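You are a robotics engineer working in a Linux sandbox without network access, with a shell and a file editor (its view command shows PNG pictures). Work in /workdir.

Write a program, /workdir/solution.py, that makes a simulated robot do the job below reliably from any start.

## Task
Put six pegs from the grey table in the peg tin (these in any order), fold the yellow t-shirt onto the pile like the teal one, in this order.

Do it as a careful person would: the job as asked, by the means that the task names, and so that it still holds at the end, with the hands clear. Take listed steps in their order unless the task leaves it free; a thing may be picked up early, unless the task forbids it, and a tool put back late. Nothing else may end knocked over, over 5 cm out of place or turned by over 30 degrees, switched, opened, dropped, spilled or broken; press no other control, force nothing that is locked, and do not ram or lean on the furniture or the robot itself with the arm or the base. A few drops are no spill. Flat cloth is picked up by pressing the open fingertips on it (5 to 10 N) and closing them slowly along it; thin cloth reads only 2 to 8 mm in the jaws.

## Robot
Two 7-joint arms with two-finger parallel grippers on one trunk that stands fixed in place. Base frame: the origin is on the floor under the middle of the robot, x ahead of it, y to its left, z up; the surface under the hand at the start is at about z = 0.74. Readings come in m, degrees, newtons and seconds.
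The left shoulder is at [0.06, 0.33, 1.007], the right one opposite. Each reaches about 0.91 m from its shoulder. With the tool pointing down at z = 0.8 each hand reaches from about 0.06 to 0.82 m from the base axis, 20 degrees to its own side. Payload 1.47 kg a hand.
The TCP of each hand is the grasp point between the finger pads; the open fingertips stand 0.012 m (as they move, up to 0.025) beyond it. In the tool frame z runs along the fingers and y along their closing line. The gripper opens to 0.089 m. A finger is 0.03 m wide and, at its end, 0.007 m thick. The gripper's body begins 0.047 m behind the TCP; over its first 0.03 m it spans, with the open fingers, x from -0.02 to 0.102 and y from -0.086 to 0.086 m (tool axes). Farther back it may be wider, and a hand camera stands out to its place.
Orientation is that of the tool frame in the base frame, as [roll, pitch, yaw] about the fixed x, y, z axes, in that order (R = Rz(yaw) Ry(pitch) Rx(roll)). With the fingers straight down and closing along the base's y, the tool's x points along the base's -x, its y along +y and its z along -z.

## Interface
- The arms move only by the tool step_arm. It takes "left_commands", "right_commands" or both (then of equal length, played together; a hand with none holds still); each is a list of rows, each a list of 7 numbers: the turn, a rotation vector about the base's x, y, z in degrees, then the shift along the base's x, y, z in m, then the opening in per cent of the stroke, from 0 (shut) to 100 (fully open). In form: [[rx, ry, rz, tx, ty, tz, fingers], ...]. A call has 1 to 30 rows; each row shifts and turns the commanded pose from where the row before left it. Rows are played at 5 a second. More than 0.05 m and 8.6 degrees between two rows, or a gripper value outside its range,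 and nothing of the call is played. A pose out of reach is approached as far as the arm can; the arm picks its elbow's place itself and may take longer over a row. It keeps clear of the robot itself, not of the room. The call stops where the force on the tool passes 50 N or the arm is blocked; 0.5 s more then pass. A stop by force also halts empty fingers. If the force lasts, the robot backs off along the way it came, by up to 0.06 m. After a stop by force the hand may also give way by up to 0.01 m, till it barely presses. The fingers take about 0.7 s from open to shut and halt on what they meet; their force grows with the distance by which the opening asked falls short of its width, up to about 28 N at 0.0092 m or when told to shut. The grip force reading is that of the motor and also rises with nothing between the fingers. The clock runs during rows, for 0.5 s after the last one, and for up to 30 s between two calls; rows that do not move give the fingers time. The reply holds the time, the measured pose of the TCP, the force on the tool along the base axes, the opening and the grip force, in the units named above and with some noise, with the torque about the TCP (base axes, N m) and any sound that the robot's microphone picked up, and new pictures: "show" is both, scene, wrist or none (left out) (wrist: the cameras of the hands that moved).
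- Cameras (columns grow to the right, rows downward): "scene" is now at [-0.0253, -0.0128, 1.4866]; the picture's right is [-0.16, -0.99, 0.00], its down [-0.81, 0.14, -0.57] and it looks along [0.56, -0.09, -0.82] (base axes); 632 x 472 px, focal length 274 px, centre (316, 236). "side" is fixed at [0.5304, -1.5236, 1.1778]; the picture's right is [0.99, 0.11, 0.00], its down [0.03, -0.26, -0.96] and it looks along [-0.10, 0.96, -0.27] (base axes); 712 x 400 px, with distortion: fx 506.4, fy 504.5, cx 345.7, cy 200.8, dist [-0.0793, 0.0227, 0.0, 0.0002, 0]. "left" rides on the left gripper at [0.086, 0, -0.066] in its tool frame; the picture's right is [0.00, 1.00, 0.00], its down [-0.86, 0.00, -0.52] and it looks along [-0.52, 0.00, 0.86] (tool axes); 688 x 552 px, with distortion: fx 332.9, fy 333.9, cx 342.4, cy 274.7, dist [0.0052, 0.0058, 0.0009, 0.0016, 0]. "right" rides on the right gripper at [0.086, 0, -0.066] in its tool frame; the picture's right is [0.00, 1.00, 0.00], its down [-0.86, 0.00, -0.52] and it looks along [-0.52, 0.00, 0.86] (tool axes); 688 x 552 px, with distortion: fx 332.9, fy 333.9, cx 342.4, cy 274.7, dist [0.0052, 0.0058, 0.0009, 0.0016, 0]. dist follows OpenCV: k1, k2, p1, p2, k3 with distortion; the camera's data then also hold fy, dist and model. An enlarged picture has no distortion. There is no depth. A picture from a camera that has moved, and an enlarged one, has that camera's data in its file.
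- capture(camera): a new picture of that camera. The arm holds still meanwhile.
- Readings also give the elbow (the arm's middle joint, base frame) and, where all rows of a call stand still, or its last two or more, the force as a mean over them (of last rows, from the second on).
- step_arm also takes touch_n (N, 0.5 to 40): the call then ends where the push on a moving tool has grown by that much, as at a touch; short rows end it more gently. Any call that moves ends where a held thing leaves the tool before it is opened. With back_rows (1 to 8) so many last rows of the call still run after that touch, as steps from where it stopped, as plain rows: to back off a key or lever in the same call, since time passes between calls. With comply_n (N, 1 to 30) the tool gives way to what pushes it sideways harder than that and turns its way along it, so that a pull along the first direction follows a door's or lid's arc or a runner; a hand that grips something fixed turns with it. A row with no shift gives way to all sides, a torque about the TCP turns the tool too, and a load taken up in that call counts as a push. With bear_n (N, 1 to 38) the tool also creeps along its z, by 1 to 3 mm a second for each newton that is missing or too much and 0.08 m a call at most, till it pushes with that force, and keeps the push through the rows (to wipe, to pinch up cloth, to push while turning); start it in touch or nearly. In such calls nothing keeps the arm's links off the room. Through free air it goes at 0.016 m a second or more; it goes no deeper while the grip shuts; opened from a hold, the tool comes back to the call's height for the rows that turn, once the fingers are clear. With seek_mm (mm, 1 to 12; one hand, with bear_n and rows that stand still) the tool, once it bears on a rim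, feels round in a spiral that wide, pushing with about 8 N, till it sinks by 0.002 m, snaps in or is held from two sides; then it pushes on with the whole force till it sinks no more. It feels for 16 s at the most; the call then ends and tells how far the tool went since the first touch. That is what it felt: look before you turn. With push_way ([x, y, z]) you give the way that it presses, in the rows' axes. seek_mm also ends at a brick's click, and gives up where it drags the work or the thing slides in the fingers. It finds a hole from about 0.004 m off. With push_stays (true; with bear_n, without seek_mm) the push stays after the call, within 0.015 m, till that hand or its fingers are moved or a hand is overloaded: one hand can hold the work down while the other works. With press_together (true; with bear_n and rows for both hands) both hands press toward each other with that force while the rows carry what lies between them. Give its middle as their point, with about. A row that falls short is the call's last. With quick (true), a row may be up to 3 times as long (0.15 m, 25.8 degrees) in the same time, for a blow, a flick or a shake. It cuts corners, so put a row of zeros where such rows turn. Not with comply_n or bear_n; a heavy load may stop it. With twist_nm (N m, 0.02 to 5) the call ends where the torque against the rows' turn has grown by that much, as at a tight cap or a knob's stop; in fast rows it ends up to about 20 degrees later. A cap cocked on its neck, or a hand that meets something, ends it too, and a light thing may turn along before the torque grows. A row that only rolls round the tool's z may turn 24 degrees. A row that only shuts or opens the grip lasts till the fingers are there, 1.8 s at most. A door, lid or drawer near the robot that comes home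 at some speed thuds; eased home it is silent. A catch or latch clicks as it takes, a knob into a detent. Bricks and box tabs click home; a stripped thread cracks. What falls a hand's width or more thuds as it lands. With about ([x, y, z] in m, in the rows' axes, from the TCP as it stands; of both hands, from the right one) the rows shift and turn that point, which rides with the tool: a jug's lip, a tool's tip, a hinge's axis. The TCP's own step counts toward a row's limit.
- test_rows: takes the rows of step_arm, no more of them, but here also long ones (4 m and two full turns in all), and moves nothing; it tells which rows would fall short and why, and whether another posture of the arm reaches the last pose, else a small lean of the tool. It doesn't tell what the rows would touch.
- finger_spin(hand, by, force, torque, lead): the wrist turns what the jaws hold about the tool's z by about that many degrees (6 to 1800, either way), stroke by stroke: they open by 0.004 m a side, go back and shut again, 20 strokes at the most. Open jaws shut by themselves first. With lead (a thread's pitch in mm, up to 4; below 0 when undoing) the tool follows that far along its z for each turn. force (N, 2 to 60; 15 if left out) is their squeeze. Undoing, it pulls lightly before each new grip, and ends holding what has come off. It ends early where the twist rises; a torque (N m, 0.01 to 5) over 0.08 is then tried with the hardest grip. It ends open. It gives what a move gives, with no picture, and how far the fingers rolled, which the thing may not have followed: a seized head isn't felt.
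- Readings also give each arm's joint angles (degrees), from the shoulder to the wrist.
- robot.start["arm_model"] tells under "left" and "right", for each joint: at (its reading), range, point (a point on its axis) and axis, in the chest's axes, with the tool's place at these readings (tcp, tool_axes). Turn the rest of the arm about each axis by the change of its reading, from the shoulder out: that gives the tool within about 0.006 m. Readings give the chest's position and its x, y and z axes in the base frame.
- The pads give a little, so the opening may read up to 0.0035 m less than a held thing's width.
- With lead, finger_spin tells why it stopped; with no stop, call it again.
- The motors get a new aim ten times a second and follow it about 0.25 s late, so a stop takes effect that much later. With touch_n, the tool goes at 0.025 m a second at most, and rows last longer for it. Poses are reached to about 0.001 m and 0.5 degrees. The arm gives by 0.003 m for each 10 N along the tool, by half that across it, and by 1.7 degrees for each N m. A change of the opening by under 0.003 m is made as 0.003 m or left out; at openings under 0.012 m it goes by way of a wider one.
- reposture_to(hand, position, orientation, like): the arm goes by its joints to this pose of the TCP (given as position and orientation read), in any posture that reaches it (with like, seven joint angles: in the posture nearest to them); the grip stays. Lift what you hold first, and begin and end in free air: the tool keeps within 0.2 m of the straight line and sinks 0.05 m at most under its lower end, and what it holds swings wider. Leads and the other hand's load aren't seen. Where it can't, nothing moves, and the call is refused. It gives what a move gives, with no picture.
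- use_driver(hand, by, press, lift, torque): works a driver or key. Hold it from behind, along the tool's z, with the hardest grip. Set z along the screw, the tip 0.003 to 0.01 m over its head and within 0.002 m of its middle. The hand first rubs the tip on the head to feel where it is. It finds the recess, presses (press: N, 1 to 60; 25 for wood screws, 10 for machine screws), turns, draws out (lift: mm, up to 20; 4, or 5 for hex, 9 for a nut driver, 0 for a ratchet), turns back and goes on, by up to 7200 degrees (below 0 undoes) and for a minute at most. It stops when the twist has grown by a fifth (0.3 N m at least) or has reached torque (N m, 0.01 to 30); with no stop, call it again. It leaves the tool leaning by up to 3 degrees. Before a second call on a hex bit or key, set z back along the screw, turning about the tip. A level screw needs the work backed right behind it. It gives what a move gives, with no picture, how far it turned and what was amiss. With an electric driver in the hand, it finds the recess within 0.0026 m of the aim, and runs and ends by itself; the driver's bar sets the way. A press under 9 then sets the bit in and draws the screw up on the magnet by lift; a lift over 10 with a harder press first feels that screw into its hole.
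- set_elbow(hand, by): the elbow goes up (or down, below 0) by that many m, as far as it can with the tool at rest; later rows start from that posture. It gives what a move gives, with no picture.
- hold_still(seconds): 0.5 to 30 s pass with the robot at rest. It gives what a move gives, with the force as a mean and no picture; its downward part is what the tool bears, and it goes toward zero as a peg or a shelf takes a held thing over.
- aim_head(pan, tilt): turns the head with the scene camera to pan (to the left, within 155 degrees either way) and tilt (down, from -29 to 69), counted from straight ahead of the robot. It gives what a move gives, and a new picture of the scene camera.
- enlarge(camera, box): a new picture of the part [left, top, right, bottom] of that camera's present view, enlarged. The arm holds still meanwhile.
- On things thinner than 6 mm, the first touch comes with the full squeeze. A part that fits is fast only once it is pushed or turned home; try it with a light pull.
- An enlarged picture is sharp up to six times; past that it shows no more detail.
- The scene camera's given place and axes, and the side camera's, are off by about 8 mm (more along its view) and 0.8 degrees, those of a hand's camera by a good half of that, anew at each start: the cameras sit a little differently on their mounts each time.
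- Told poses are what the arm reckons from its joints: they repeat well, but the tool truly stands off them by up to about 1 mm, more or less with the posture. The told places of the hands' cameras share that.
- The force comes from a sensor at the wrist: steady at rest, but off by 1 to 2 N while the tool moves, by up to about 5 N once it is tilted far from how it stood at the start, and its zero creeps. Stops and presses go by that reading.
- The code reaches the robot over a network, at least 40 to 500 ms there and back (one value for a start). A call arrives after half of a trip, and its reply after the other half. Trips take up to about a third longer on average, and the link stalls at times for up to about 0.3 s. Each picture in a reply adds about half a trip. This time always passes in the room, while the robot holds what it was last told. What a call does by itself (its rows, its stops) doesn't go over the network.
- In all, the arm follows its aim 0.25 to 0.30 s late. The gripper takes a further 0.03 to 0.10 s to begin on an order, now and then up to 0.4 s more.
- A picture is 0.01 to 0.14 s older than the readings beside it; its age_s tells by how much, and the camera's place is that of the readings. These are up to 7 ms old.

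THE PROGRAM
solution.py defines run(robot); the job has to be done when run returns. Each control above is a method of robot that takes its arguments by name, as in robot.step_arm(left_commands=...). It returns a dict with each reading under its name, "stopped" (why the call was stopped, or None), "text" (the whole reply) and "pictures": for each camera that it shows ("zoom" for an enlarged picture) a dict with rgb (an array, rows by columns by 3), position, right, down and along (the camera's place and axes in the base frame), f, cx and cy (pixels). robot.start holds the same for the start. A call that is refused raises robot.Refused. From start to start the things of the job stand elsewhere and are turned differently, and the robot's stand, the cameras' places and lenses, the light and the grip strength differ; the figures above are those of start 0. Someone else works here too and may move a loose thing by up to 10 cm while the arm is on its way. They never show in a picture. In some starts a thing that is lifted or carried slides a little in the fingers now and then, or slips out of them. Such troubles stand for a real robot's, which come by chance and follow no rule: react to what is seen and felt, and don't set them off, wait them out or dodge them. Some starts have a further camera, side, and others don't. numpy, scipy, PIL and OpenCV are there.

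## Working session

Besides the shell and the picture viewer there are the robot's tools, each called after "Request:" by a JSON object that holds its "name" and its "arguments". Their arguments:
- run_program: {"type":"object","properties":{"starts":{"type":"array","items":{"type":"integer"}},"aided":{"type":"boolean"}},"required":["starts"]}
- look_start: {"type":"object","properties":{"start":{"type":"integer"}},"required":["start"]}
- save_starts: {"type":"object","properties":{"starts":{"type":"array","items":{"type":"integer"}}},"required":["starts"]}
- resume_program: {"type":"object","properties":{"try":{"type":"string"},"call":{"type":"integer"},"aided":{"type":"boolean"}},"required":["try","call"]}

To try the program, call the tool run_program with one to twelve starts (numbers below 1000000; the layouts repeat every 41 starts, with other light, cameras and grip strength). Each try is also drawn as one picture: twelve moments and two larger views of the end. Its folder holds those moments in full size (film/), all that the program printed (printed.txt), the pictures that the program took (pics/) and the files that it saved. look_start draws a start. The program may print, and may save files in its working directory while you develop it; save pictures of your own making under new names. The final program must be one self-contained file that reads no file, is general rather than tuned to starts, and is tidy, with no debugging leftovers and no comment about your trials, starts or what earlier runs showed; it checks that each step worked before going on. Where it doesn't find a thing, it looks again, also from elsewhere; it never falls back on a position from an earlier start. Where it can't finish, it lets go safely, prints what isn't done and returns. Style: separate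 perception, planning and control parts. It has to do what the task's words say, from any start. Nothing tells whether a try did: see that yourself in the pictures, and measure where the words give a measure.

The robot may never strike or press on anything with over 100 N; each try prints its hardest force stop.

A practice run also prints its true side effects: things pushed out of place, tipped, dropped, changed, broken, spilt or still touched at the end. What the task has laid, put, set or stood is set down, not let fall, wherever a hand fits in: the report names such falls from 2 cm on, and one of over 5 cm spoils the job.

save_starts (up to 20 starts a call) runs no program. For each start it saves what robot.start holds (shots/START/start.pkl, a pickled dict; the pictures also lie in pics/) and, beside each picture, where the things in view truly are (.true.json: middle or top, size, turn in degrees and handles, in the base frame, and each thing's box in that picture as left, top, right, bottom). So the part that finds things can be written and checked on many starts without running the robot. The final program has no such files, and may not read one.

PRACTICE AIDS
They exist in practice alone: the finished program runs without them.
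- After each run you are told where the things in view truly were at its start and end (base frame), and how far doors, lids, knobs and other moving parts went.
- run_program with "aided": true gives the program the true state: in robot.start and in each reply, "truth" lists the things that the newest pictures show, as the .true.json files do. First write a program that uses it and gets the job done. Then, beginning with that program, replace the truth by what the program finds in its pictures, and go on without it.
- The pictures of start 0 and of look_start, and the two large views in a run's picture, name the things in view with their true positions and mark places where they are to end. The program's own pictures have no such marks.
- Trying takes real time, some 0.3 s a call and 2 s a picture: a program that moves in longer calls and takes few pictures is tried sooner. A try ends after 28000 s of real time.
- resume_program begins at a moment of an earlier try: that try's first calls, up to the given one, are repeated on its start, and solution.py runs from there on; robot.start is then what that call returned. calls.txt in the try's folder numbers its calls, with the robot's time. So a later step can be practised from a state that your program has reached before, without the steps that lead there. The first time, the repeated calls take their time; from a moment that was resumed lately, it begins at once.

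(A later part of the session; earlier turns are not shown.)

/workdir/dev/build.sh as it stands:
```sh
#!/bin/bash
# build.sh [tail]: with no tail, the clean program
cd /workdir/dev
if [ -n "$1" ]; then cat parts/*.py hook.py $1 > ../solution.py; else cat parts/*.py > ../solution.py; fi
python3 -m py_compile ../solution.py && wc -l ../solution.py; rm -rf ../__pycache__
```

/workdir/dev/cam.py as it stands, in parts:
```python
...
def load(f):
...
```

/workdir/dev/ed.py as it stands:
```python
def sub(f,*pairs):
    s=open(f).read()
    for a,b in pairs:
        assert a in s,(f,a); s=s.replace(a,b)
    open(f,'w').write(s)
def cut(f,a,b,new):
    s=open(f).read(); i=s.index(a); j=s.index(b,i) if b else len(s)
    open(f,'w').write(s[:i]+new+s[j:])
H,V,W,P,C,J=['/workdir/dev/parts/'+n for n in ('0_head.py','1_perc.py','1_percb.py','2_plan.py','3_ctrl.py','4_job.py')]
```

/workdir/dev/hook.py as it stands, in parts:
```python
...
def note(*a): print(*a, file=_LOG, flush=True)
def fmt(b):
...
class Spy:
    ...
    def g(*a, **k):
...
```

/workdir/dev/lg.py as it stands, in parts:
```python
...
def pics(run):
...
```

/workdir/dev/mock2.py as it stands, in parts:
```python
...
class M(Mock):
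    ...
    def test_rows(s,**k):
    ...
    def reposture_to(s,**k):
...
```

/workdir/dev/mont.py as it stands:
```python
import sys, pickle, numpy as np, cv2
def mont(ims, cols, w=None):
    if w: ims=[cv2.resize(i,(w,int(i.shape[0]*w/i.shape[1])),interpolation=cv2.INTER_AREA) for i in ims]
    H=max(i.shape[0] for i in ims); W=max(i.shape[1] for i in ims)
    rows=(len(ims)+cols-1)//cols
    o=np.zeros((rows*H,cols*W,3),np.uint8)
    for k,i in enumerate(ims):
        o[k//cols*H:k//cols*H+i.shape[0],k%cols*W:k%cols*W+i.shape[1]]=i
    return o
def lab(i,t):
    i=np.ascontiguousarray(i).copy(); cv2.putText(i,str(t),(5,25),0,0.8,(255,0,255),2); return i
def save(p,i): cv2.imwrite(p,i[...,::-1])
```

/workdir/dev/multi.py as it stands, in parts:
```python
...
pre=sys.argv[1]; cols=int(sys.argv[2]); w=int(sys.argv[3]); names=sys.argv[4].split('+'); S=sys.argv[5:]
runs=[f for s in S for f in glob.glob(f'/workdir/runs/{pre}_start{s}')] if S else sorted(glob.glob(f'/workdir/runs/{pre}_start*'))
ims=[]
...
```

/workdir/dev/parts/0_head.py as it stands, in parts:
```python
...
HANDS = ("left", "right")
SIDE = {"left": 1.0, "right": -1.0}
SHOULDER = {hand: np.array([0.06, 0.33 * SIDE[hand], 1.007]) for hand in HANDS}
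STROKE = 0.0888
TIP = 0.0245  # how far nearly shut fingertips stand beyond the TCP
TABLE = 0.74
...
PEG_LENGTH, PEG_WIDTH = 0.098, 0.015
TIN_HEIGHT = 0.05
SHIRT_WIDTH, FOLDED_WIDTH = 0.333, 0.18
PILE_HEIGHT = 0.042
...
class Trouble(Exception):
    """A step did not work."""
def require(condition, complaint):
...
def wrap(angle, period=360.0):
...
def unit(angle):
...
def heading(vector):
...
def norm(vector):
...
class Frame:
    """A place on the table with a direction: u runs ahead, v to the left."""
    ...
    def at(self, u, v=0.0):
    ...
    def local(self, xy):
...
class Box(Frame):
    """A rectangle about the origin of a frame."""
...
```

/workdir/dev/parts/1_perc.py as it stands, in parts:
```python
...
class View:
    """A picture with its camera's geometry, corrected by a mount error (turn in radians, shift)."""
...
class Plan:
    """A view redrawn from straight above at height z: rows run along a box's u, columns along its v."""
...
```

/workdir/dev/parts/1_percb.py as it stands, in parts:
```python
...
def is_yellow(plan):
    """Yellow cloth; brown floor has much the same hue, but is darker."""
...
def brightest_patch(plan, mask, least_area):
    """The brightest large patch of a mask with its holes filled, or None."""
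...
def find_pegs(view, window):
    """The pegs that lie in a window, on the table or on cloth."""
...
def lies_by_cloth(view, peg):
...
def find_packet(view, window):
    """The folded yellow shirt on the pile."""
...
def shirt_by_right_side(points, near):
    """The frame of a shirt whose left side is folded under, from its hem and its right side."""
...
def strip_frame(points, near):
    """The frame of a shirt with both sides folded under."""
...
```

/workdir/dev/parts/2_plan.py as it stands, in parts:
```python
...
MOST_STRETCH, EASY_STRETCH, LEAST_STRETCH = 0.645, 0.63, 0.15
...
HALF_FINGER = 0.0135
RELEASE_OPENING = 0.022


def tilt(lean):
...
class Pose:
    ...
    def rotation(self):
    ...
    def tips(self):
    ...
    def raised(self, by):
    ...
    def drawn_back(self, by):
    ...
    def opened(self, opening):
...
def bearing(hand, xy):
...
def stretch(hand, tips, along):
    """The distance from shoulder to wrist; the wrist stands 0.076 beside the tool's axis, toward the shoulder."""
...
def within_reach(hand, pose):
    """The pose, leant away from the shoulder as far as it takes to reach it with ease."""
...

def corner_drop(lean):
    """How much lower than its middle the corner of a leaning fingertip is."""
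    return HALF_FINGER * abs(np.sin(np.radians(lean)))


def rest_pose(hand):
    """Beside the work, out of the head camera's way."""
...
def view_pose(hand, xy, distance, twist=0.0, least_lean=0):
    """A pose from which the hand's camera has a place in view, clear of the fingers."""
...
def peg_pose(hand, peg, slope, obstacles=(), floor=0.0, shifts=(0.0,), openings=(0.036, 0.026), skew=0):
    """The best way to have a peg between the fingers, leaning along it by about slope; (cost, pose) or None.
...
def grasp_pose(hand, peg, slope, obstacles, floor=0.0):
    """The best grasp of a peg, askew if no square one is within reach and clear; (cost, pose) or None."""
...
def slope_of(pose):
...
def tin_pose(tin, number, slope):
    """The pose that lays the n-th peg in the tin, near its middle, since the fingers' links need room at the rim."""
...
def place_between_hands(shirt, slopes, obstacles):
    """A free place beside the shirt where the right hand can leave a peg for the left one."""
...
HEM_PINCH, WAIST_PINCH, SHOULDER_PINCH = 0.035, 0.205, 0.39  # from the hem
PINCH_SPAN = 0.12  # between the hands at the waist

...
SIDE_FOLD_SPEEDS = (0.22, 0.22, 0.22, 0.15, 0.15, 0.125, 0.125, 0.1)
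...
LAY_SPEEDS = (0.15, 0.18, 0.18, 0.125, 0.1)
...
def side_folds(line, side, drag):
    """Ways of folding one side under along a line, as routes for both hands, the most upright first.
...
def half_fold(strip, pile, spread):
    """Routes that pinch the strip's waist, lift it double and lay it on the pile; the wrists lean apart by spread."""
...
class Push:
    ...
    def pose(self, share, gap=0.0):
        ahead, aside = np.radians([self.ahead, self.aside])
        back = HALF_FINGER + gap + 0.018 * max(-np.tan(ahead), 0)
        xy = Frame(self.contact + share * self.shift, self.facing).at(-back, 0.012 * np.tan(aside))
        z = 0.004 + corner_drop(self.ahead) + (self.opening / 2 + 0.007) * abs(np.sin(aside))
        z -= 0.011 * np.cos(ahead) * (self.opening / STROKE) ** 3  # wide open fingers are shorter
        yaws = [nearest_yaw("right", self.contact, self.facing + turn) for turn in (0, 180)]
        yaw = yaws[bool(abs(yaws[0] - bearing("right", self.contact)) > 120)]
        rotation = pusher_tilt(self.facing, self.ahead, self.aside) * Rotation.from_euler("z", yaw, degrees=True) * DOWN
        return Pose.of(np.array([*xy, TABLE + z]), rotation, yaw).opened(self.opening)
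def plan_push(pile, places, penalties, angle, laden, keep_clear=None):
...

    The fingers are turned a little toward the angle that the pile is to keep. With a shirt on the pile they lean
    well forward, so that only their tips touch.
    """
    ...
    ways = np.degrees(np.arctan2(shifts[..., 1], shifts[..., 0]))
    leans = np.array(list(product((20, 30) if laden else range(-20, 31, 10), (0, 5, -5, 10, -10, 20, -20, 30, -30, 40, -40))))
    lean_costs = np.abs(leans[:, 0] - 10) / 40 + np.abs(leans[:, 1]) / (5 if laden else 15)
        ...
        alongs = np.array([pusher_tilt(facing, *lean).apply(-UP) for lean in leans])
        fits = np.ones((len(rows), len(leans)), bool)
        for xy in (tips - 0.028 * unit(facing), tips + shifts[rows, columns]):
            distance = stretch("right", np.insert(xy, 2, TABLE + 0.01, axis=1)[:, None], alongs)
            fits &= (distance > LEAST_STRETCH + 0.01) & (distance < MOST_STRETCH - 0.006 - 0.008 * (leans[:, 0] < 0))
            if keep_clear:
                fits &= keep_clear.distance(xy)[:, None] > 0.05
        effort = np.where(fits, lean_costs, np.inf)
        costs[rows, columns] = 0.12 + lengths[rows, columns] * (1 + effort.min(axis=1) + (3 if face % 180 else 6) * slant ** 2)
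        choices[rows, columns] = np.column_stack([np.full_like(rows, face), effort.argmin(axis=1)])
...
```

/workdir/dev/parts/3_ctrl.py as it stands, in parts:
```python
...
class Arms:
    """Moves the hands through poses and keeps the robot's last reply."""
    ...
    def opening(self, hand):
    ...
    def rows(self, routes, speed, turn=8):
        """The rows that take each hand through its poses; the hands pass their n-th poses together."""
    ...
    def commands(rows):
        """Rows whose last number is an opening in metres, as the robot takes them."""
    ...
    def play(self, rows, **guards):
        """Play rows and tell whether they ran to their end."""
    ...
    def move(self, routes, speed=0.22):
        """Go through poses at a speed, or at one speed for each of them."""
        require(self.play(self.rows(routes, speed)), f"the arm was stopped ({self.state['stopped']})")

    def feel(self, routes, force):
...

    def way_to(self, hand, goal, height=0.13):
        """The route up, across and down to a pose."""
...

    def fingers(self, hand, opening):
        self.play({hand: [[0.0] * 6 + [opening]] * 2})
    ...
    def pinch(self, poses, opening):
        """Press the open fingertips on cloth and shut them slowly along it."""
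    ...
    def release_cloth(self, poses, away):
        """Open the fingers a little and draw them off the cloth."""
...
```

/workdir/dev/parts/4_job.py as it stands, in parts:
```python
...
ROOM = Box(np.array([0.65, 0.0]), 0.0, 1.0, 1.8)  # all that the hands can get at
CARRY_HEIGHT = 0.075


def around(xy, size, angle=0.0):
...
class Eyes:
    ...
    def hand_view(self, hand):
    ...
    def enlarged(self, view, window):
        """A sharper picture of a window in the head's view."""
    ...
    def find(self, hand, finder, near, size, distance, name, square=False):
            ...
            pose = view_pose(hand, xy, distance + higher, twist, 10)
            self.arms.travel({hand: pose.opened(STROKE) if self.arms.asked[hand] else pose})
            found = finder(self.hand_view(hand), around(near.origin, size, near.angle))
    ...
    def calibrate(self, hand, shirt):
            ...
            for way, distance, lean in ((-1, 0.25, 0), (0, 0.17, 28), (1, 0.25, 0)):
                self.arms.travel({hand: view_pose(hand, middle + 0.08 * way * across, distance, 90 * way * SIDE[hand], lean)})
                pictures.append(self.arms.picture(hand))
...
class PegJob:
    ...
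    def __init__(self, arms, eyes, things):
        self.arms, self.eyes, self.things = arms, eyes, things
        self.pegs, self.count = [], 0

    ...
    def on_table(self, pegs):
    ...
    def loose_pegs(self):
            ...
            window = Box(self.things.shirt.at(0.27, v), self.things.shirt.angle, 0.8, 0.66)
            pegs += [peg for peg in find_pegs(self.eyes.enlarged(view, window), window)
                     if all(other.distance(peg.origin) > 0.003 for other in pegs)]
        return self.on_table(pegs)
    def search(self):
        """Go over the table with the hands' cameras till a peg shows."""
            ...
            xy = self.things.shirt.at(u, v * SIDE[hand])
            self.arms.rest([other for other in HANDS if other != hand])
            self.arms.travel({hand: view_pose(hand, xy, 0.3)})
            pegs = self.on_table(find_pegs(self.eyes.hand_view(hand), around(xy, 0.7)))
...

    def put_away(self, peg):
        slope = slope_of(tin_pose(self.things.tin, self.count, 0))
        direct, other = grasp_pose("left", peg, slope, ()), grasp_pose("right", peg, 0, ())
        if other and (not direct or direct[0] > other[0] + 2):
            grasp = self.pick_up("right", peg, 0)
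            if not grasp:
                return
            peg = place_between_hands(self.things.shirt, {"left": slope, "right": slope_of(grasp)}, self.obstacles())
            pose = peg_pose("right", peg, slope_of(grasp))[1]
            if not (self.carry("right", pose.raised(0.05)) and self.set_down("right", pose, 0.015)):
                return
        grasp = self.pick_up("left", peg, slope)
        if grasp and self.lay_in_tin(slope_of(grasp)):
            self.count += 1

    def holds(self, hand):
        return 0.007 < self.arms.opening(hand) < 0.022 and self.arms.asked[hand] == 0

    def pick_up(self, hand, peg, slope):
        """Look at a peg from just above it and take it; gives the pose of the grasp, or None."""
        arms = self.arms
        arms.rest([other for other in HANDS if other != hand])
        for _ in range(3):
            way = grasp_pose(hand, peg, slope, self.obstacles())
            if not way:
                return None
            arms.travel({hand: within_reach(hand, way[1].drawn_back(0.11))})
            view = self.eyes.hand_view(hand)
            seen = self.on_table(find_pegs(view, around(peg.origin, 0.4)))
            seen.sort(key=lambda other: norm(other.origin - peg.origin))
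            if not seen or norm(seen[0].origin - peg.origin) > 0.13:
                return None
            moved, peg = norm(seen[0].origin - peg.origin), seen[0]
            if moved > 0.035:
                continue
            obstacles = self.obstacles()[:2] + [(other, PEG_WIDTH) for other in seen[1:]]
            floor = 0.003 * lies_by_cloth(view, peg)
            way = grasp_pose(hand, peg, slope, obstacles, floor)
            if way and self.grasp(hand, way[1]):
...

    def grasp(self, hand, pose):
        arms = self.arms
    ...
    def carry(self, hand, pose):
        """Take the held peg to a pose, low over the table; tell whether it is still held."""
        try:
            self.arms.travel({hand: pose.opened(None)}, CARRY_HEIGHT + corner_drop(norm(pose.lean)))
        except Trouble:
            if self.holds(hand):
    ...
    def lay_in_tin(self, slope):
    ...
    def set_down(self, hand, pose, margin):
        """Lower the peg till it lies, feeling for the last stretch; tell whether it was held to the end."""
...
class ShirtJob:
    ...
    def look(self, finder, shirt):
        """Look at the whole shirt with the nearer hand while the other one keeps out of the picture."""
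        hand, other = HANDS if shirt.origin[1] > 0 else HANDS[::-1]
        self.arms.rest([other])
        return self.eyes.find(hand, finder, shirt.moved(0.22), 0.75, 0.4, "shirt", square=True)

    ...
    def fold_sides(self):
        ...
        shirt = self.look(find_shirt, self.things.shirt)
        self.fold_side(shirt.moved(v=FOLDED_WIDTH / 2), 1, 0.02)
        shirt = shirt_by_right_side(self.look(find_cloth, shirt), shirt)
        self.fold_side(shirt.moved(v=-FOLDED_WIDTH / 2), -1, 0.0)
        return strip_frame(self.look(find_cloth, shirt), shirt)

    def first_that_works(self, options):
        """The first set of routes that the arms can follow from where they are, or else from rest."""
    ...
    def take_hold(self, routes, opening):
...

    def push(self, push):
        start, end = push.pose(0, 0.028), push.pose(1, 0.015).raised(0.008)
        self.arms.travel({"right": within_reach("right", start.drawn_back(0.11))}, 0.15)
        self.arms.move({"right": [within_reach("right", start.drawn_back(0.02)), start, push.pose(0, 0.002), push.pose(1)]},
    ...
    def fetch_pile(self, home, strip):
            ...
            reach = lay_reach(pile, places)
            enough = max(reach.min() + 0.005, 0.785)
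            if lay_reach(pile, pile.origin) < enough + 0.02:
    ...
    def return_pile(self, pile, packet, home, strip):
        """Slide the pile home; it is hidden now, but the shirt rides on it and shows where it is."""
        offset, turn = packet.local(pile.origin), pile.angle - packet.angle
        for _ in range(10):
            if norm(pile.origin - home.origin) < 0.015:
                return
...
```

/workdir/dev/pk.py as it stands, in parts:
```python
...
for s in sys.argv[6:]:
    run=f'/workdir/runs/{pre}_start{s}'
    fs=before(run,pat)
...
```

View /workdir/dev/m0.png

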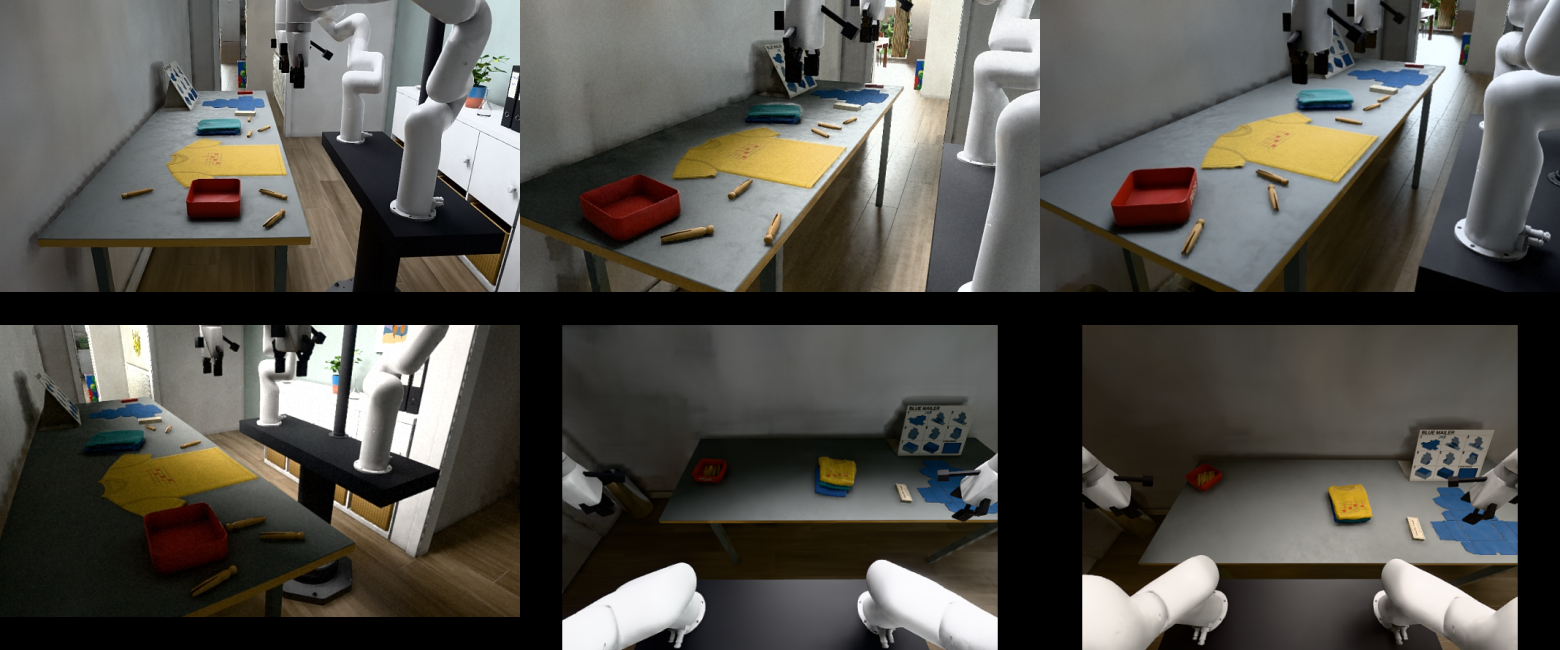

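```bash
cd /workdir/dev; grep SHIRT ../runs/012_start138/log.txt | tail -1 | cut -c1-900; cat common.py cam.py | head -50; grep "^calibrate" ../runs/012_start138/log.txt | cut -c1-200; grep -h "^find_packet" ../runs/012_start144/log.txt
```

```text
   SHIRT {"name": "yellow t-shirt", "centre": [0.617, -0.208, 0.793], "corners": [[0.497, -0.191, 0.8], [0.585, -0.338, 0.799], [0.747, -0.254, 0.759], [0.625, -0.066, 0.79]], "top_z": 0.816, "own_corners": [[0.66, -0.088, 0.79], [0.747, -0.242, 0.78], [0.671, -0.168, 0.798], [0.68, -0.184, 0.792]], "lies_open": 0.3, "neck": [0.704, -0.148, 0.786]}
import glob,json,time,pickle,sys
for f in sorted(glob.glob('/workdir/dev/parts/[01]*.py')): exec(open(f).read())
from cam import load
from mont import *
L=json.load(open('/workdir/dev/layouts.json')); M=pickle.load(open('/workdir/dev/mounts.pkl','rb'))
RUNS={int(r.split('start')[1]):r for r in sorted(glob.glob('/workdir/runs/010_*'))}
def views(s,h):
    m=M.get((s,h),np.zeros(6))
    return [View(load(f),m) for f in sorted(glob.glob(f'{RUNS[s]}/pics/*_{h}.png'))]
import numpy as np, cv2, json, pickle
class Cam:
    def __init__(s,p):
        s.rgb=p['rgb']; s.c=np.array(p['position'],float)
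        s.R=np.array([p['right'],p['down'],p['along']],float)
        u,_,vt=np.linalg.svd(s.R); s.R=u@vt
        s.K=np.array([[p['f'],0,p['cx']],[0,p.get('fy',p['f']),p['cy']],[0,0,1]],float)
        s.dist=np.array(p.get('dist',[0]*5),float)
    def project(s,P):
        P=np.asarray(P,float); q=(P-s.c)@s.R.T
        z=np.maximum(q[...,2],1e-3); x=q[...,0]/z; y=q[...,1]/z
        k1,k2,p1,p2,k3=s.dist; r=np.minimum(x*x+y*y,4); g=1+r*(k1+r*(k2+r*k3))
        xd=x*g+2*p1*x*y+p2*(r+2*x*x); yd=y*g+p1*(r+2*y*y)+2*p2*x*y
        return np.stack([xd*s.K[0,0]+s.K[0,2],yd*s.K[1,1]+s.K[1,2]],-1)
    def top(s,x0,x1,y0,y1,z,res=0.001):
        X,Y=np.meshgrid(np.arange(x1,x0,-res),np.arange(y1,y0,-res),indexing='ij')
        uv=s.project(np.stack([X,Y,np.full_like(X,z)],-1)).astype(np.float32)
        return cv2.remap(s.rgb,uv[...,0],uv[...,1],cv2.INTER_LINEAR)
def load(f):
    f=f[:-4] if f.endswith('.png') else f
    p=json.load(open(f+'.json')); p['rgb']=np.ascontiguousarray(cv2.imread(f+'.png')[...,::-1]); return p
def grid(i,x1,y1,res,step=0.05):
    i=i.copy()
    for x in np.arange(np.floor(x1/step)*step,x1-i.shape[0]*res,-step):
        r=int(round((x1-x)/res)); i[r:r+1,::4]=(255,0,255); cv2.putText(i,f'{x:.2f}',(0,r),0,0.4,(255,255,255),1)
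    for y in np.arange(np.floor(y1/step)*step,y1-i.shape[1]*res,-step):
        c=int(round((y1-y)/res)); i[::4,c:c+1]=(255,0,255); cv2.putText(i,f'{y:.2f}',(c,10),0,0.4,(255,255,255),1)
    return i
calibrate [[{position:[0.4412, 0.2255, 1.0777],right:[0.7157, 0.6855, 0.1333],down:[0.5439, -0.6668, 0.5096],along:[0.4383, -0.2922, -0.8501],f:332.9,cx:342.4,cy:274.7,fy:333.9,dist:[0.0052, 0.0058, 0
calibrate [[{position:[0.5208, -0.0955, 1.082],right:[-0.8685, 0.4958, 0.0016],down:[0.4246, 0.7422, 0.5185],along:[0.256, 0.451, -0.8551],f:332.9,cx:342.4,cy:274.7,fy:333.9,dist:[0.0052, 0.0058, 0.00
find_packet [B(0.524,-0.258 a4.3 0.500x0.500)] -> B(0.530,-0.260 a3.3 0.230x0.195)
```

```bash
cd /workdir/dev; cat > ev.py <<'E'
"""ev.py run which starts... : plan views of strip (s), first packet (p), last packet (e) with the true teal outline"""
import sys,re,json,glob
for f in sorted(glob.glob('/workdir/dev/parts/[01]*.py')): exec(open(f).read())
from cam import load
from lg import pics
from mont import *
pre,which,cols=sys.argv[1],sys.argv[2],int(sys.argv[3]); ims=[]
S=sys.argv[4:] or [r.split('start')[1] for r in sorted(glob.glob(f'/workdir/runs/{pre}_start*'))]
num=r'(-?[\d.]+)'
def box(txt):
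    m=re.search(rf'[BF]\({num},{num} a{num}(?: {num}x{num})?',txt); g=[float(x or 0) for x in m.groups()]
    return Box(np.array(g[:2]),*g[2:])
for s in S:
    run=f'/workdir/runs/{pre}_start{s}'; t,P=pics(run)
    mounts=[np.array(eval(l.split('-> ')[-1])) for l in t.split('\n') if l.startswith('calibrate') and not l.endswith('None')]
    M=dict(zip(('right','left'),mounts))
    for w in which:
        pat={'s':'^strip_frame.*-> F.*$','h':'^shirt_by_right_side.*-> F.*$'}.get(w,'^find_packet.*-> B.*$')
        ms=list(re.finditer(pat,t,re.M))
        if not ms: continue
        m=ms[0 if w=='p' else -1]; b=box(m[0].split('->')[1])
        pm=list(re.finditer(r'#(\d+) PIC.*',t[:m.start()]))[-1]; f=P[int(pm[1])]
        v=View(load(f),M.get(f.split('_')[-1][:-4],np.zeros(6)))
        if w in 'sh':
            win=Box(b.at(0.22),b.angle,0.5,0.3 if w=='s' else 0.56); pl=Plan(v,win,0.006,0.0014); im=pl.rgb.copy(); lines=[Box(b.at(0.2225),b.angle,0.445,0.189)]
        else:
            lines=[]
            for n in ('teal','blue'):
                q=re.search(n+rf' t-shirt \[{num}, {num}, \S+ {num}',pm[0])
                if q: lines.append(Box(np.array([float(q[1]),float(q[2])]),float(q[3])+90,0.229,0.189))
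            win=replace(lines[0] if lines else b,length=0.3,width=0.28); pl=Plan(v,win,0.058,0.001); im=pl.rgb.copy()
            sj=re.search(r'SHIRT (.*)',t[pm.end():m.end()])
            if sj and lines:
                j=json.loads(sj[1]); L=lines[0].local
                ye=pl.xy[brightest_patch(pl,is_yellow(pl),0.02)]; lo,hi=np.percentile(L(ye),[0.1,99.9],axis=0)
                mm=lambda a:np.round(1000*np.array(a)).astype(int).tolist()
                print(s,w,'over near,far,right,left',mm([-lo[0]-.1145,hi[0]-.1145,-lo[1]-.0945,hi[1]-.0945]),'corners',mm(L(np.array(j['corners'])[:,:2])),'neck',mm(L(j['neck'][:2])),'top',j['top_z'],'blue',mm(L(lines[-1].origin)),round(lines[-1].angle-lines[0].angle))
        for l,c in zip(lines,((0,255,255),(60,60,255))):
            pts=(win.local(l.corners)+win.size/2)/pl.cell
            cv2.polylines(im,[np.int32(pts[:,::-1].round())],True,c,1)
        im=np.ascontiguousarray(im[::-1,::-1]); cv2.putText(im,f'{s}{w}',(3,14),0,0.5,(255,0,255),1); ims.append(im)
save('/workdir/dev/m0.png',mont(ims,cols))
E
python3 ev.py 012 p 5; cp m0.png m1.png; python3 ev.py 012 s 6
```

```text
131 p over near,far,right,left [-1, 6, 7, 9] corners [[-109, 78], [-99, -87], [108, -89], [93, 107]] neck [112, 8] top 0.818 blue [13, -1] -2
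135 p over near,far,right,left [1, 1, 10, 3] corners [[-107, 75], [-107, -78], [101, -90], [86, 104]] neck [106, -1] top 0.819 blue [15, -6] -2
138 p over near,far,right,left [-2, -7, 11, 20] corners [[-99, 82], [-105, -89], [76, -107], [76, 117]] neck [98, 6] top 0.816 blue [7, -6] -1
143 p over near,far,right,left [-4, 3, 7, 14] corners [[-100, -84], [100, -93], [90, 107], [-109, 76]] neck [106, 7] top 0.818 blue [12, 0] -2
144 p over near,far,right,left [-7, 9, 6, 3] corners [[-108, 82], [-103, -86], [105, -96], [99, 98]] neck [113, 8] top 0.818 blue [13, 6] -3
145 p over near,far,right,left [-3, 2, -7, 18] corners [[-101, 77], [-99, -86], [103, -84], [78, 117]] neck [106, 14] top 0.82 blue [17, 3] -2
146 p over near,far,right,left [4, 0, -3, 4] corners [[-114, 80], [-109, -89], [103, -89], [95, 101]] neck [105, 1] top 0.816 blue [14, -5] -1
151 p over near,far,right,left [3, 4, 16, 7] corners [[-103, 75], [-106, -82], [99, -101], [93, 103]] neck [109, 9] top 0.818 blue [7, -4] 0
161 p over near,far,right,left [3, -1, 2, 8] corners [[-107, 74], [-106, -85], [99, -96], [86, 99]] neck [104, 0] top 0.821 blue [8, -13] -2
163 p over near,far,right,left [0, 2, 18, -1] corners [[-110, 79], [-106, -81], [97, -112], [96, 96]] neck [107, -4] top 0.812 blue [12, 4] -1
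```

View /workdir/dev/m1.png

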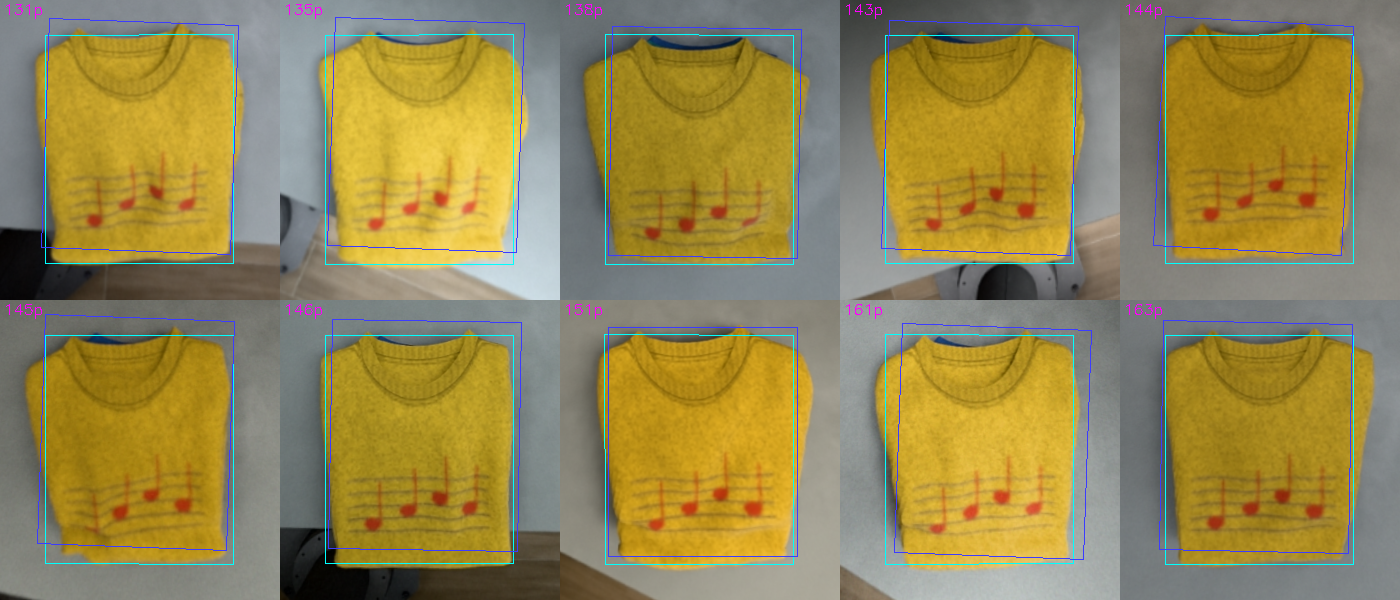

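View /workdir/dev/m0.png

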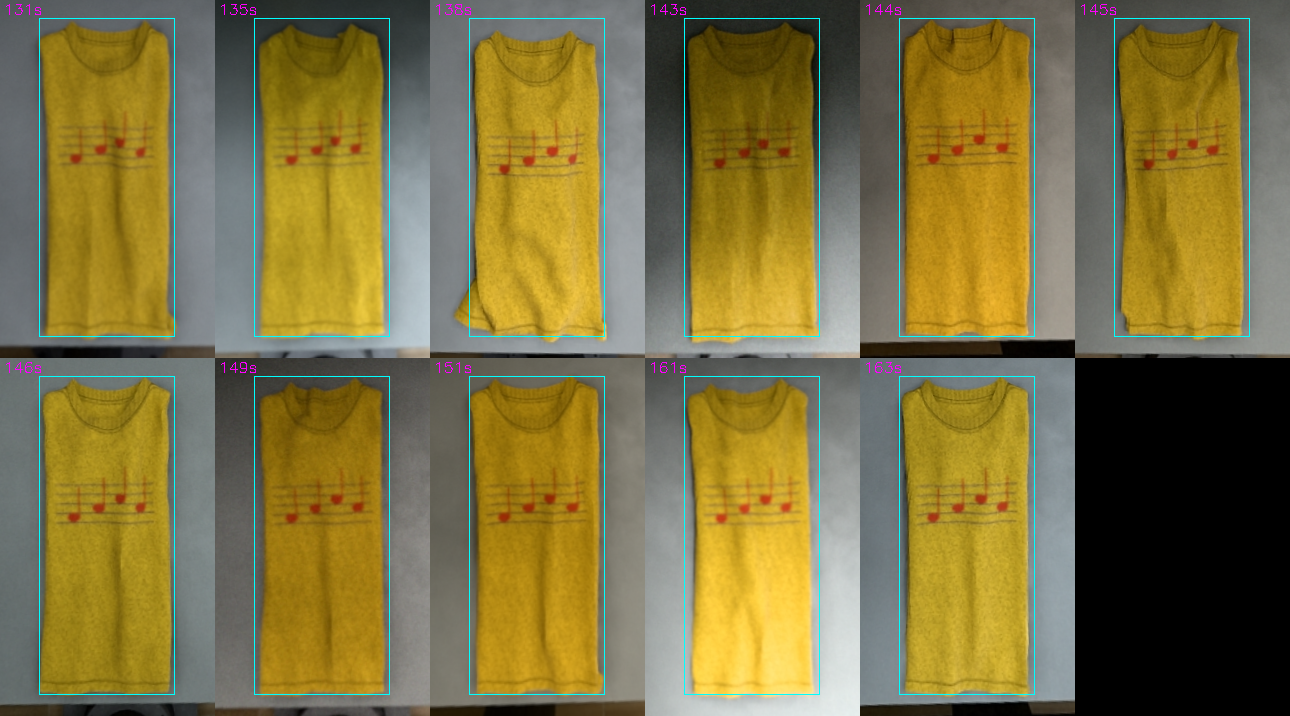

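```bash
cd /workdir; for s in 135 143 145 146 149 161 131 138 144 151 163; do echo "== $s fails $(grep -c 'fall short' runs/012_start$s/log.txt)"; grep "bear_n" runs/012_start$s/log.txt | head -2 | sed -e 's/.*bear_n.\] //' -e 's/F\[[^,]*,[^,]*,\([^]]*\)\]/F\1/g' -e 's/[lr]8 P//g' -e 's/ o0.00/ o/g'; done; grep -h "fall short" runs/012_start138/log.txt | cut -c1-250 | head -3
```

```text
== 135 fails 0
(0.484,-0.014,0.002 y-0 l0,-0 o86) F8.0 q[-97,-44,130,108,44,49,10] (0.849,-0.015,0.010 y11 l35,6 o35) F8.0 q[17,77,14,41,-36,31,31]
(0.488,-0.169,0.002 y-0 l0,-0 o74) F7.9 q[-99,-63,129,74,50,65,25] (0.854,-0.169,0.010 y11 l35,7 o23) F8.0 q[3,64,12,68,-28,15,18]
== 143 fails 0
(0.850,0.132,0.012 y-7 l40,-5 o32) F8.2 q[-3,67,26,66,-71,18,54] (0.485,0.138,0.003 y-1 l0,0 o39) F7.2 q[24,50,31,85,-30,53,65]
(0.858,-0.025,0.012 y-24 l37,-17 o28) F8.2 q[14,88,38,28,-52,30,15] (0.492,-0.019,0.002 y0 l0,0 o39) F8.1 q[7,33,30,113,-25,40,53]
== 145 fails 3
(0.848,0.186,0.011 y-0 l35,0 o35) F8.3 q[-152,-64,158,71,27,15,-1] (0.486,0.194,0.008 y51 l13,16 o19) F9.1 q[-96,-50,142,95,55,30,-35]
(0.860,0.034,0.010 y-10 l35,-6 o35) F8.5 q[-149,-80,154,39,23,30,7] (0.496,0.031,0.003 y1 l0,1 o27) F7.1 q[1,44,45,103,-40,49,64]
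== 146 fails 0
(0.482,0.034,0.003 y0 l0,-0 o4) F8.2 q[-96,-41,127,116,46,47,5] (0.847,0.040,0.012 y25 l37,17 o24) F8.0 q[15,85,30,34,-44,26,16]
(0.484,-0.119,0.003 y-1 l0,-0 o36) F8.7 q[-95,-58,126,88,51,61,18] (0.850,-0.121,0.012 y-1 l46,-1 o28) F8.7 q[11,64,5,66,-70,13,76]
== 149 fails 0
(0.483,0.037,0.003 y0 l0,-0 o39) F8.9 q[-85,-56,111,114,64,60,-5] (0.849,0.040,0.013 y13 l45,10 o27) F7.0 q[18,82,19,38,-58,22,48]
(0.488,-0.123,0.003 y1 l0,-0 o39) F8.4 q[-89,-70,112,84,66,71,15] (0.856,-0.115,0.013 y1 l45,1 o27) F7.5 q[10,66,7,64,-68,14,71]
== 161 fails 0
(0.460,0.054,0.003 y-1 l0,-0 o8) F7.7 q[-94,-35,128,123,42,42,4] (0.824,0.052,0.012 y27 l32,16 o32) F8.3 q[19,78,19,40,-28,28,12]
(0.461,-0.091,0.003 y-3 l0,-0 o8) F8.7 q[-91,-52,127,98,49,56,14] (0.825,-0.105,0.012 y7 l40,5 o29) F7.9 q[15,59,-1,76,-39,6,45]
== 131 fails 0
(0.434,-0.016,0.002 y1 l1,-0 o77) F8.0 q[-74,-62,107,115,69,64,1] (0.795,-0.010,0.007 y12 l20,4 o33) F7.6 q[13,74,29,42,-40,49,28]
(0.435,-0.168,0.002 y-0 l0,-0 o84) F7.8 q[-82,-72,109,84,70,74,20] (0.798,-0.167,0.008 y-0 l25,0 o29) F8.5 q[-3,57,22,75,-44,30,41]
== 138 fails 4
(0.796,0.185,0.008 y0 l25,-0 o36) F8.2 q[-147,-58,152,79,34,26,-6] (0.438,0.194,0.007 y54 l12,16 o28) F9.1 q[26,42,29,104,-46,23,32]
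(0.795,0.034,0.007 y1 l20,0 o32) F8.6 q[-142,-74,146,45,30,49,17] (0.435,0.033,0.004 y44 l7,7 o2) F7.9 q[-87,-35,132,124,51,31,-36]
== 144 fails 0
(0.630,0.248,0.003 y-0 l1,-0 o8) F8.0 q[14,35,-6,103,6,41,4] (0.274,0.252,0.002 y0 l0,0 o39) F8.0 q[-65,-70,111,85,68,72,37]
(0.635,0.093,0.003 y-1 l0,-0 o8) F8.2 q[24,43,-2,89,2,47,20] (0.279,0.100,0.002 y-1 l0,0 o39) F9.5 q[-50,-60,105,120,69,63,20]
== 151 fails 0
(0.332,-0.015,0.003 y0 l1,-0 o36) F8.0 q[-54,-54,104,130,68,57,6] (0.687,-0.015,0.004 y-0 l0,0 o63) F8.0 q[9,68,38,52,-38,69,41]
(0.336,-0.166,0.002 y-0 l0,-0 o59) F7.9 q[-66,-65,110,100,67,67,24] (0.692,-0.165,0.005 y0 l5,0 o59) F8.5 q[-12,52,36,84,-39,51,36]
== 163 fails 0
(0.639,0.136,0.002 y0 l0,0 o55) F8.7 q[-10,48,37,91,-35,52,39] (0.283,0.137,0.003 y0 l0,0 o37) F7.7 q[-53,-65,105,112,71,67,22]
(0.641,-0.019,0.002 y-1 l0,-0 o37) F7.6 q[9,62,38,66,-37,63,47] (0.286,-0.012,0.003 y-0 l0,0 o39) F10.1 q[-43,-51,100,140,68,56,8]
   TEXT left hand would fall short: row 5 (row 5: the arm would meet the other arm; short by 0.112 m and 0.0 degrees; another posture of the arm reaches the last pose)
   TEXT right hand would fall short: row 4 (row 4: the arm would meet the other arm; short by 0.064 m and 5.0 degrees; another posture of the arm reaches the last pose)
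   TEXT right hand would fall short: row 4, 5 (row 4: the arm would meet the other arm; short by 0.02 m and 0.0 degrees; another posture of the arm reaches the last pose)
```

```bash
cd /workdir/dev; cp -r parts parts_v1; cat > p1.py <<'E'
from ed import *
cut(C,'    def way_to(','    def fingers(','''    def glide(self, hand, goal, height):
        """Go up, straight across and down to a pose."""
        ends = [above(hand, pose, height) for pose in (self.pose(hand), goal)]
        self.move({hand: [*ends, goal]})

    def travel(self, hand, goal, elbow_out=0):
        """Go to a pose by the joints, high over the table, to arrive with every joint far from its ends."""
        start, end = (above(hand, pose, TRAVEL_HEIGHT) for pose in (self.pose(hand), goal))
        if not self.is_at(hand, start):
            self.move({hand: [start]})
        way = bearing(hand, end.xy)
        joints = [-SIDE[hand] * way - elbow_out, 20, elbow_out, 100, 0, 60, SIDE[hand] * wrap(end.yaw - way)]
        try:
            self.state = self.robot.reposture_to(
                hand=hand, position=end.drawn_back(TIP).tips.tolist(),
                orientation=end.rotation.as_euler("xyz", degrees=True).tolist(), like=list(map(float, joints)))
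        except self.robot.Refused:
            self.move({hand: [end]})
        require(not self.state["stopped"], f"the arm was stopped ({self.state['stopped']})")
        if not self.is_at(hand, goal) or goal.opening not in (None, self.asked[hand]):
            self.move({hand: [goal]})

    def is_at(self, hand, goal):
        here = self.pose(hand)
        return norm(here.tips - goal.tips) < 0.008 and (here.rotation * goal.rotation.inv()).magnitude() < 0.07

    def can_follow(self, routes):
        return "fall short" not in self.robot.test_rows(**self.commands(self.rows(routes, 0.5, 30)))["text"]

    def rest(self, hands=HANDS):
        """Take hands out of the way, the one that is farther out first."""
        for hand in sorted(hands, key=lambda hand: -self.pose(hand).xy[0]):
            if not self.is_at(hand, rest_pose(hand)):
                self.travel(hand, rest_pose(hand))

''')
sub(C,('''        require(self.play(self.rows(routes, speed)), f"the arm was stopped ({self.state['stopped']})")
''','''        require(self.play(self.rows(routes, speed)), f"the arm was stopped ({self.state['stopped']})")
'''))
sub(P,('''def corner_drop(''','''def above(hand, pose, height):
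    return pose if pose.z >= height else within_reach(hand, replace(pose, z=height))


def corner_drop('''),
('RELEASE_OPENING = 0.022\n','RELEASE_OPENING = 0.022\nTRAVEL_HEIGHT, CARRY_HEIGHT = 0.16, 0.075\n'),
('z = 0.004 + corner_drop(self.ahead)','z = 0.0015 + corner_drop(self.ahead)'),
('product((20, 30) if laden else range(-20, 31, 10),','product((12,) if laden else (-20, -10, 0, 10),'),
('''        fits = np.ones((len(rows), len(leans)), bool)
        for xy in (tips - 0.028 * unit(facing), tips + shifts[rows, columns]):
            distance = stretch("right", np.insert(xy, 2, TABLE + 0.01, axis=1)[:, None], alongs)
            fits &= (distance > LEAST_STRETCH + 0.01) & (distance < MOST_STRETCH - 0.006 - 0.008 * (leans[:, 0] < 0))
            if keep_clear:
                fits &= keep_clear.distance(xy)[:, None] > 0.05
        effort = np.where(fits, lean_costs, np.inf)
''','''        spare = np.full((len(rows), len(leans)), np.inf)
        for xy in (tips - 0.028 * unit(facing), tips + shifts[rows, columns]):
            distance = stretch("right", np.insert(xy, 2, TABLE + 0.01, axis=1)[:, None], alongs)
            spare = np.minimum(spare, np.minimum(distance - LEAST_STRETCH, MOST_STRETCH - 0.008 * (leans[:, 0] < 0) - distance))
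            if keep_clear:
                spare = np.minimum(spare, keep_clear.distance(xy)[:, None] - 0.045)
        doubtful = (spare < 0.02) & (rows[:, None] > 0)  # a later push starts only about where it is planned to
        effort = np.where(spare > 0.006, lean_costs + 4 * doubtful, np.inf)
'''),
('''With a shirt on the pile they lean
    well forward, so that only their tips touch.''','''With a shirt on the pile they lean
    forward, so that only their tips touch.'''))
sub(J,('CARRY_HEIGHT = 0.075\n',''),
('self.arms.travel({hand: pose.opened(STROKE) if self.arms.asked[hand] else pose})','self.arms.travel(hand, pose.opened(STROKE) if self.arms.asked[hand] else pose)'),
('self.arms.travel({hand: view_pose(hand, middle + 0.08 * way * across, distance, 90 * way * SIDE[hand], lean)})','self.arms.travel(hand, view_pose(hand, middle + 0.08 * way * across, distance, 90 * way * SIDE[hand], lean))'),
('self.arms.travel({hand: view_pose(hand, xy, 0.3)})','self.arms.travel(hand, view_pose(hand, xy, 0.3))'),
('self.pegs, self.count = [], 0','self.pegs, self.lookalikes, self.count = [], [], 0'),
('''            pegs += [peg for peg in find_pegs(self.eyes.enlarged(view, window), window)
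                     if all(other.distance(peg.origin) > 0.003 for other in pegs)]''','''            pegs += [peg for peg in find_pegs(self.eyes.enlarged(view, window), window)
                     if all(other.distance(peg.origin) > 0.003 for other in pegs + self.lookalikes)]'''))
cut(J,'    def put_away(','    def grasp(','''    def put_away(self, peg):
        slopes = {"left": slope_of(tin_pose(self.things.tin, self.count, 0)), "right": 0}
        hand, grasp = self.pick_up(peg, slopes)
        if hand == "right":
            peg = place_between_hands(self.things.shirt, {**slopes, hand: slope_of(grasp)}, self.obstacles())
            pose = peg_pose(hand, peg, slope_of(grasp))[1]
            if self.carry(hand, pose.raised(0.05)) and self.set_down(hand, pose, 0.015):
                hand, grasp = self.pick_up(peg, {"left": slopes["left"]})
        if hand == "left" and self.lay_in_tin(slope_of(grasp)):
            self.count += 1

    def holds(self, hand):
        return 0.007 < self.arms.opening(hand) < 0.022 and self.arms.asked[hand] == 0

    def pick_up(self, peg, slopes):
        """Look at a peg from just above it and take it; gives the hand and the pose of the grasp, or None for both."""
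        for _ in range(4):
            ways = {hand: grasp_pose(hand, peg, slope, self.obstacles()) for hand, slope in slopes.items()}
            costs = {hand: way[0] + 2 * (hand == "right") for hand, way in ways.items() if way}
            if not costs:
                break
            hand = min(costs, key=costs.get)
            self.arms.rest([OTHER[hand]])
            self.arms.travel(hand, within_reach(hand, ways[hand][1].drawn_back(0.11)))
            view = self.eyes.hand_view(hand)
            seen = self.on_table(find_pegs(view, around(peg.origin, 0.4)))
            seen.sort(key=lambda other: norm(other.origin - peg.origin))
            if not seen or norm(seen[0].origin - peg.origin) > 0.13:
                self.lookalikes.append(peg)
                break
            moved, peg = norm(seen[0].origin - peg.origin), seen[0]
            obstacles = self.obstacles()[:2] + [(other, PEG_WIDTH) for other in seen[1:]]
            way = grasp_pose(hand, peg, slopes[hand], obstacles, 0.003 * lies_by_cloth(view, peg))
            if moved < 0.035 and way and self.grasp(hand, way[1]):
                return hand, way[1]
        return None, None

''')
sub(H,('SIDE = {','OTHER = {"left": "right", "right": "left"}\nSIDE = {'))
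sub(J,('self.arms.rest([other for other in HANDS if other != hand])','self.arms.rest([OTHER[hand]])'),
('''            self.arms.travel({hand: pose.opened(None)}, CARRY_HEIGHT + corner_drop(norm(pose.lean)))
''','''            self.arms.glide(hand, pose.opened(None), CARRY_HEIGHT + corner_drop(norm(pose.lean)))
            if not self.arms.is_at(hand, pose):
                self.arms.travel(hand, pose.opened(None))
'''),
('''        hand, other = HANDS if shirt.origin[1] > 0 else HANDS[::-1]
        self.arms.rest([other])
''','''        hand = "left" if shirt.origin[1] > 0 else "right"
        self.arms.rest([OTHER[hand]])
'''),
('''        self.fold_side(shirt.moved(v=FOLDED_WIDTH / 2), 1, 0.02)''','''        self.fold_side(shirt.moved(v=FOLDED_WIDTH / 2, turn=-TAPER), 1, 0.02)'''),
('''        self.fold_side(shirt.moved(v=-FOLDED_WIDTH / 2), -1, 0.0)''','''        self.fold_side(shirt.moved(v=-FOLDED_WIDTH / 2, turn=TAPER), -1, 0.0)'''),
('enough = max(reach.min() + 0.005, 0.785)','enough = max(reach.min() + 0.005, 0.84)'),
('''        self.arms.travel({"right": within_reach("right", start.drawn_back(0.11))}, 0.15)''','''        self.arms.travel("right", within_reach("right", start.drawn_back(0.11)))'''),
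('''        offset, turn = packet.local(pile.origin), pile.angle - packet.angle
''','''        offset, turn = packet.local(pile.origin), pile.angle - packet.angle
        home = home.moved(*offset)
'''),
('if norm(pile.origin - home.origin) < 0.015:','if norm(pile.origin - home.origin) < 0.012:'))
sub(H,('FOLDED_WIDTH = 0.333, 0.18','FOLDED_WIDTH = 0.333, 0.182'))
sub(P,('PINCH_SPAN = 0.12','TAPER = 1.1  # of each side fold toward the shoulders, which spread again while the shirt hangs\nPINCH_SPAN = 0.12'))
cut(J,'    def first_that_works(','    def push(','''    def take_hold(self, options, opening):
        """Pinch the shirt for the first set of routes that the arms can follow."""
        self.arms.rest()
        for routes in options:
            ready = {hand: within_reach(hand, route[0].raised(0.05)).opened(opening) for hand, route in routes.items()}
            for hand, pose in ready.items():
                self.arms.travel(hand, pose, elbow_out=30)
            if all(self.arms.is_at(hand, pose) for hand, pose in ready.items()) and self.arms.can_follow(routes):
                self.arms.pinch({hand: route[0] for hand, route in routes.items()}, opening)
                return routes
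            self.arms.rest()
        raise Trouble("the arms cannot make the fold")

    def fold_side(self, line, side, drag):
        routes = self.take_hold(side_folds(line, side, drag), 0.036)
        self.arms.move({hand: route[1:] for hand, route in routes.items()}, SIDE_FOLD_SPEEDS)
        self.arms.release_cloth({hand: route[-1].raised(0.003) for hand, route in routes.items()}, 0.015 * side * line.left)
        self.arms.rest()

    def fold_onto(self, pile, strip):
        routes = self.take_hold([half_fold(strip, pile, spread) for spread in (8, 13, 18)], 0.048)
        self.arms.move({hand: route[1:5] for hand, route in routes.items()})
        self.arms.move({hand: route[5:] for hand, route in routes.items()}, LAY_SPEEDS)
        self.arms.release_cloth({hand: route[-1] for hand, route in routes.items()}, -0.02 * pile.ahead)
        self.arms.move({hand: [above(hand, self.arms.pose(hand), TRAVEL_HEIGHT)] for hand in HANDS})
        self.arms.rest(["left"])

''')
E
python3 p1.py; grep -n "travel({" parts/*; cat > x3.py <<'E'
def run(robot):
    robot = Spy(robot)
    try:
        arms = Arms(robot)
        t = robot.start["truth"]; t = t["things"] if isinstance(t, dict) else t
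        sh = [x for x in t if x["name"] == "yellow t-shirt"][0]
        a, b = np.array(sh["own_corners"])[:2, :2]
        shirt = Frame((a + b) / 2, heading(a - b) - 90)
        for side, dv, drag in ((1, 0, 0.02), (-1, 0.023, 0.0)):
            line = shirt.moved(v=side * FOLDED_WIDTH / 2 + dv, turn=-side * TAPER)
            for elbow in (0, 30, 60):
                arms.rest()
                routes = side_folds(line, side, drag)[0]
                ready = {hand: within_reach(hand, route[0].raised(0.05)).opened(0.036) for hand, route in routes.items()}
                for hand, pose in ready.items():
                    arms.travel(hand, pose, elbow_out=elbow)
                note("RES", side, elbow, fmt({h: r[0] for h, r in routes.items()}), [bool(arms.is_at(h, p)) for h, p in ready.items()], arms.can_follow(routes),
                     [np.round(arms.state[h + "_joint angles"]).astype(int).tolist() for h in routes])
        arms.rest()
    except Exception:
        note(_tb.format_exc()); print("CRASH")
E
./build.sh x3.py
```

```text
1309 ../solution.py
```

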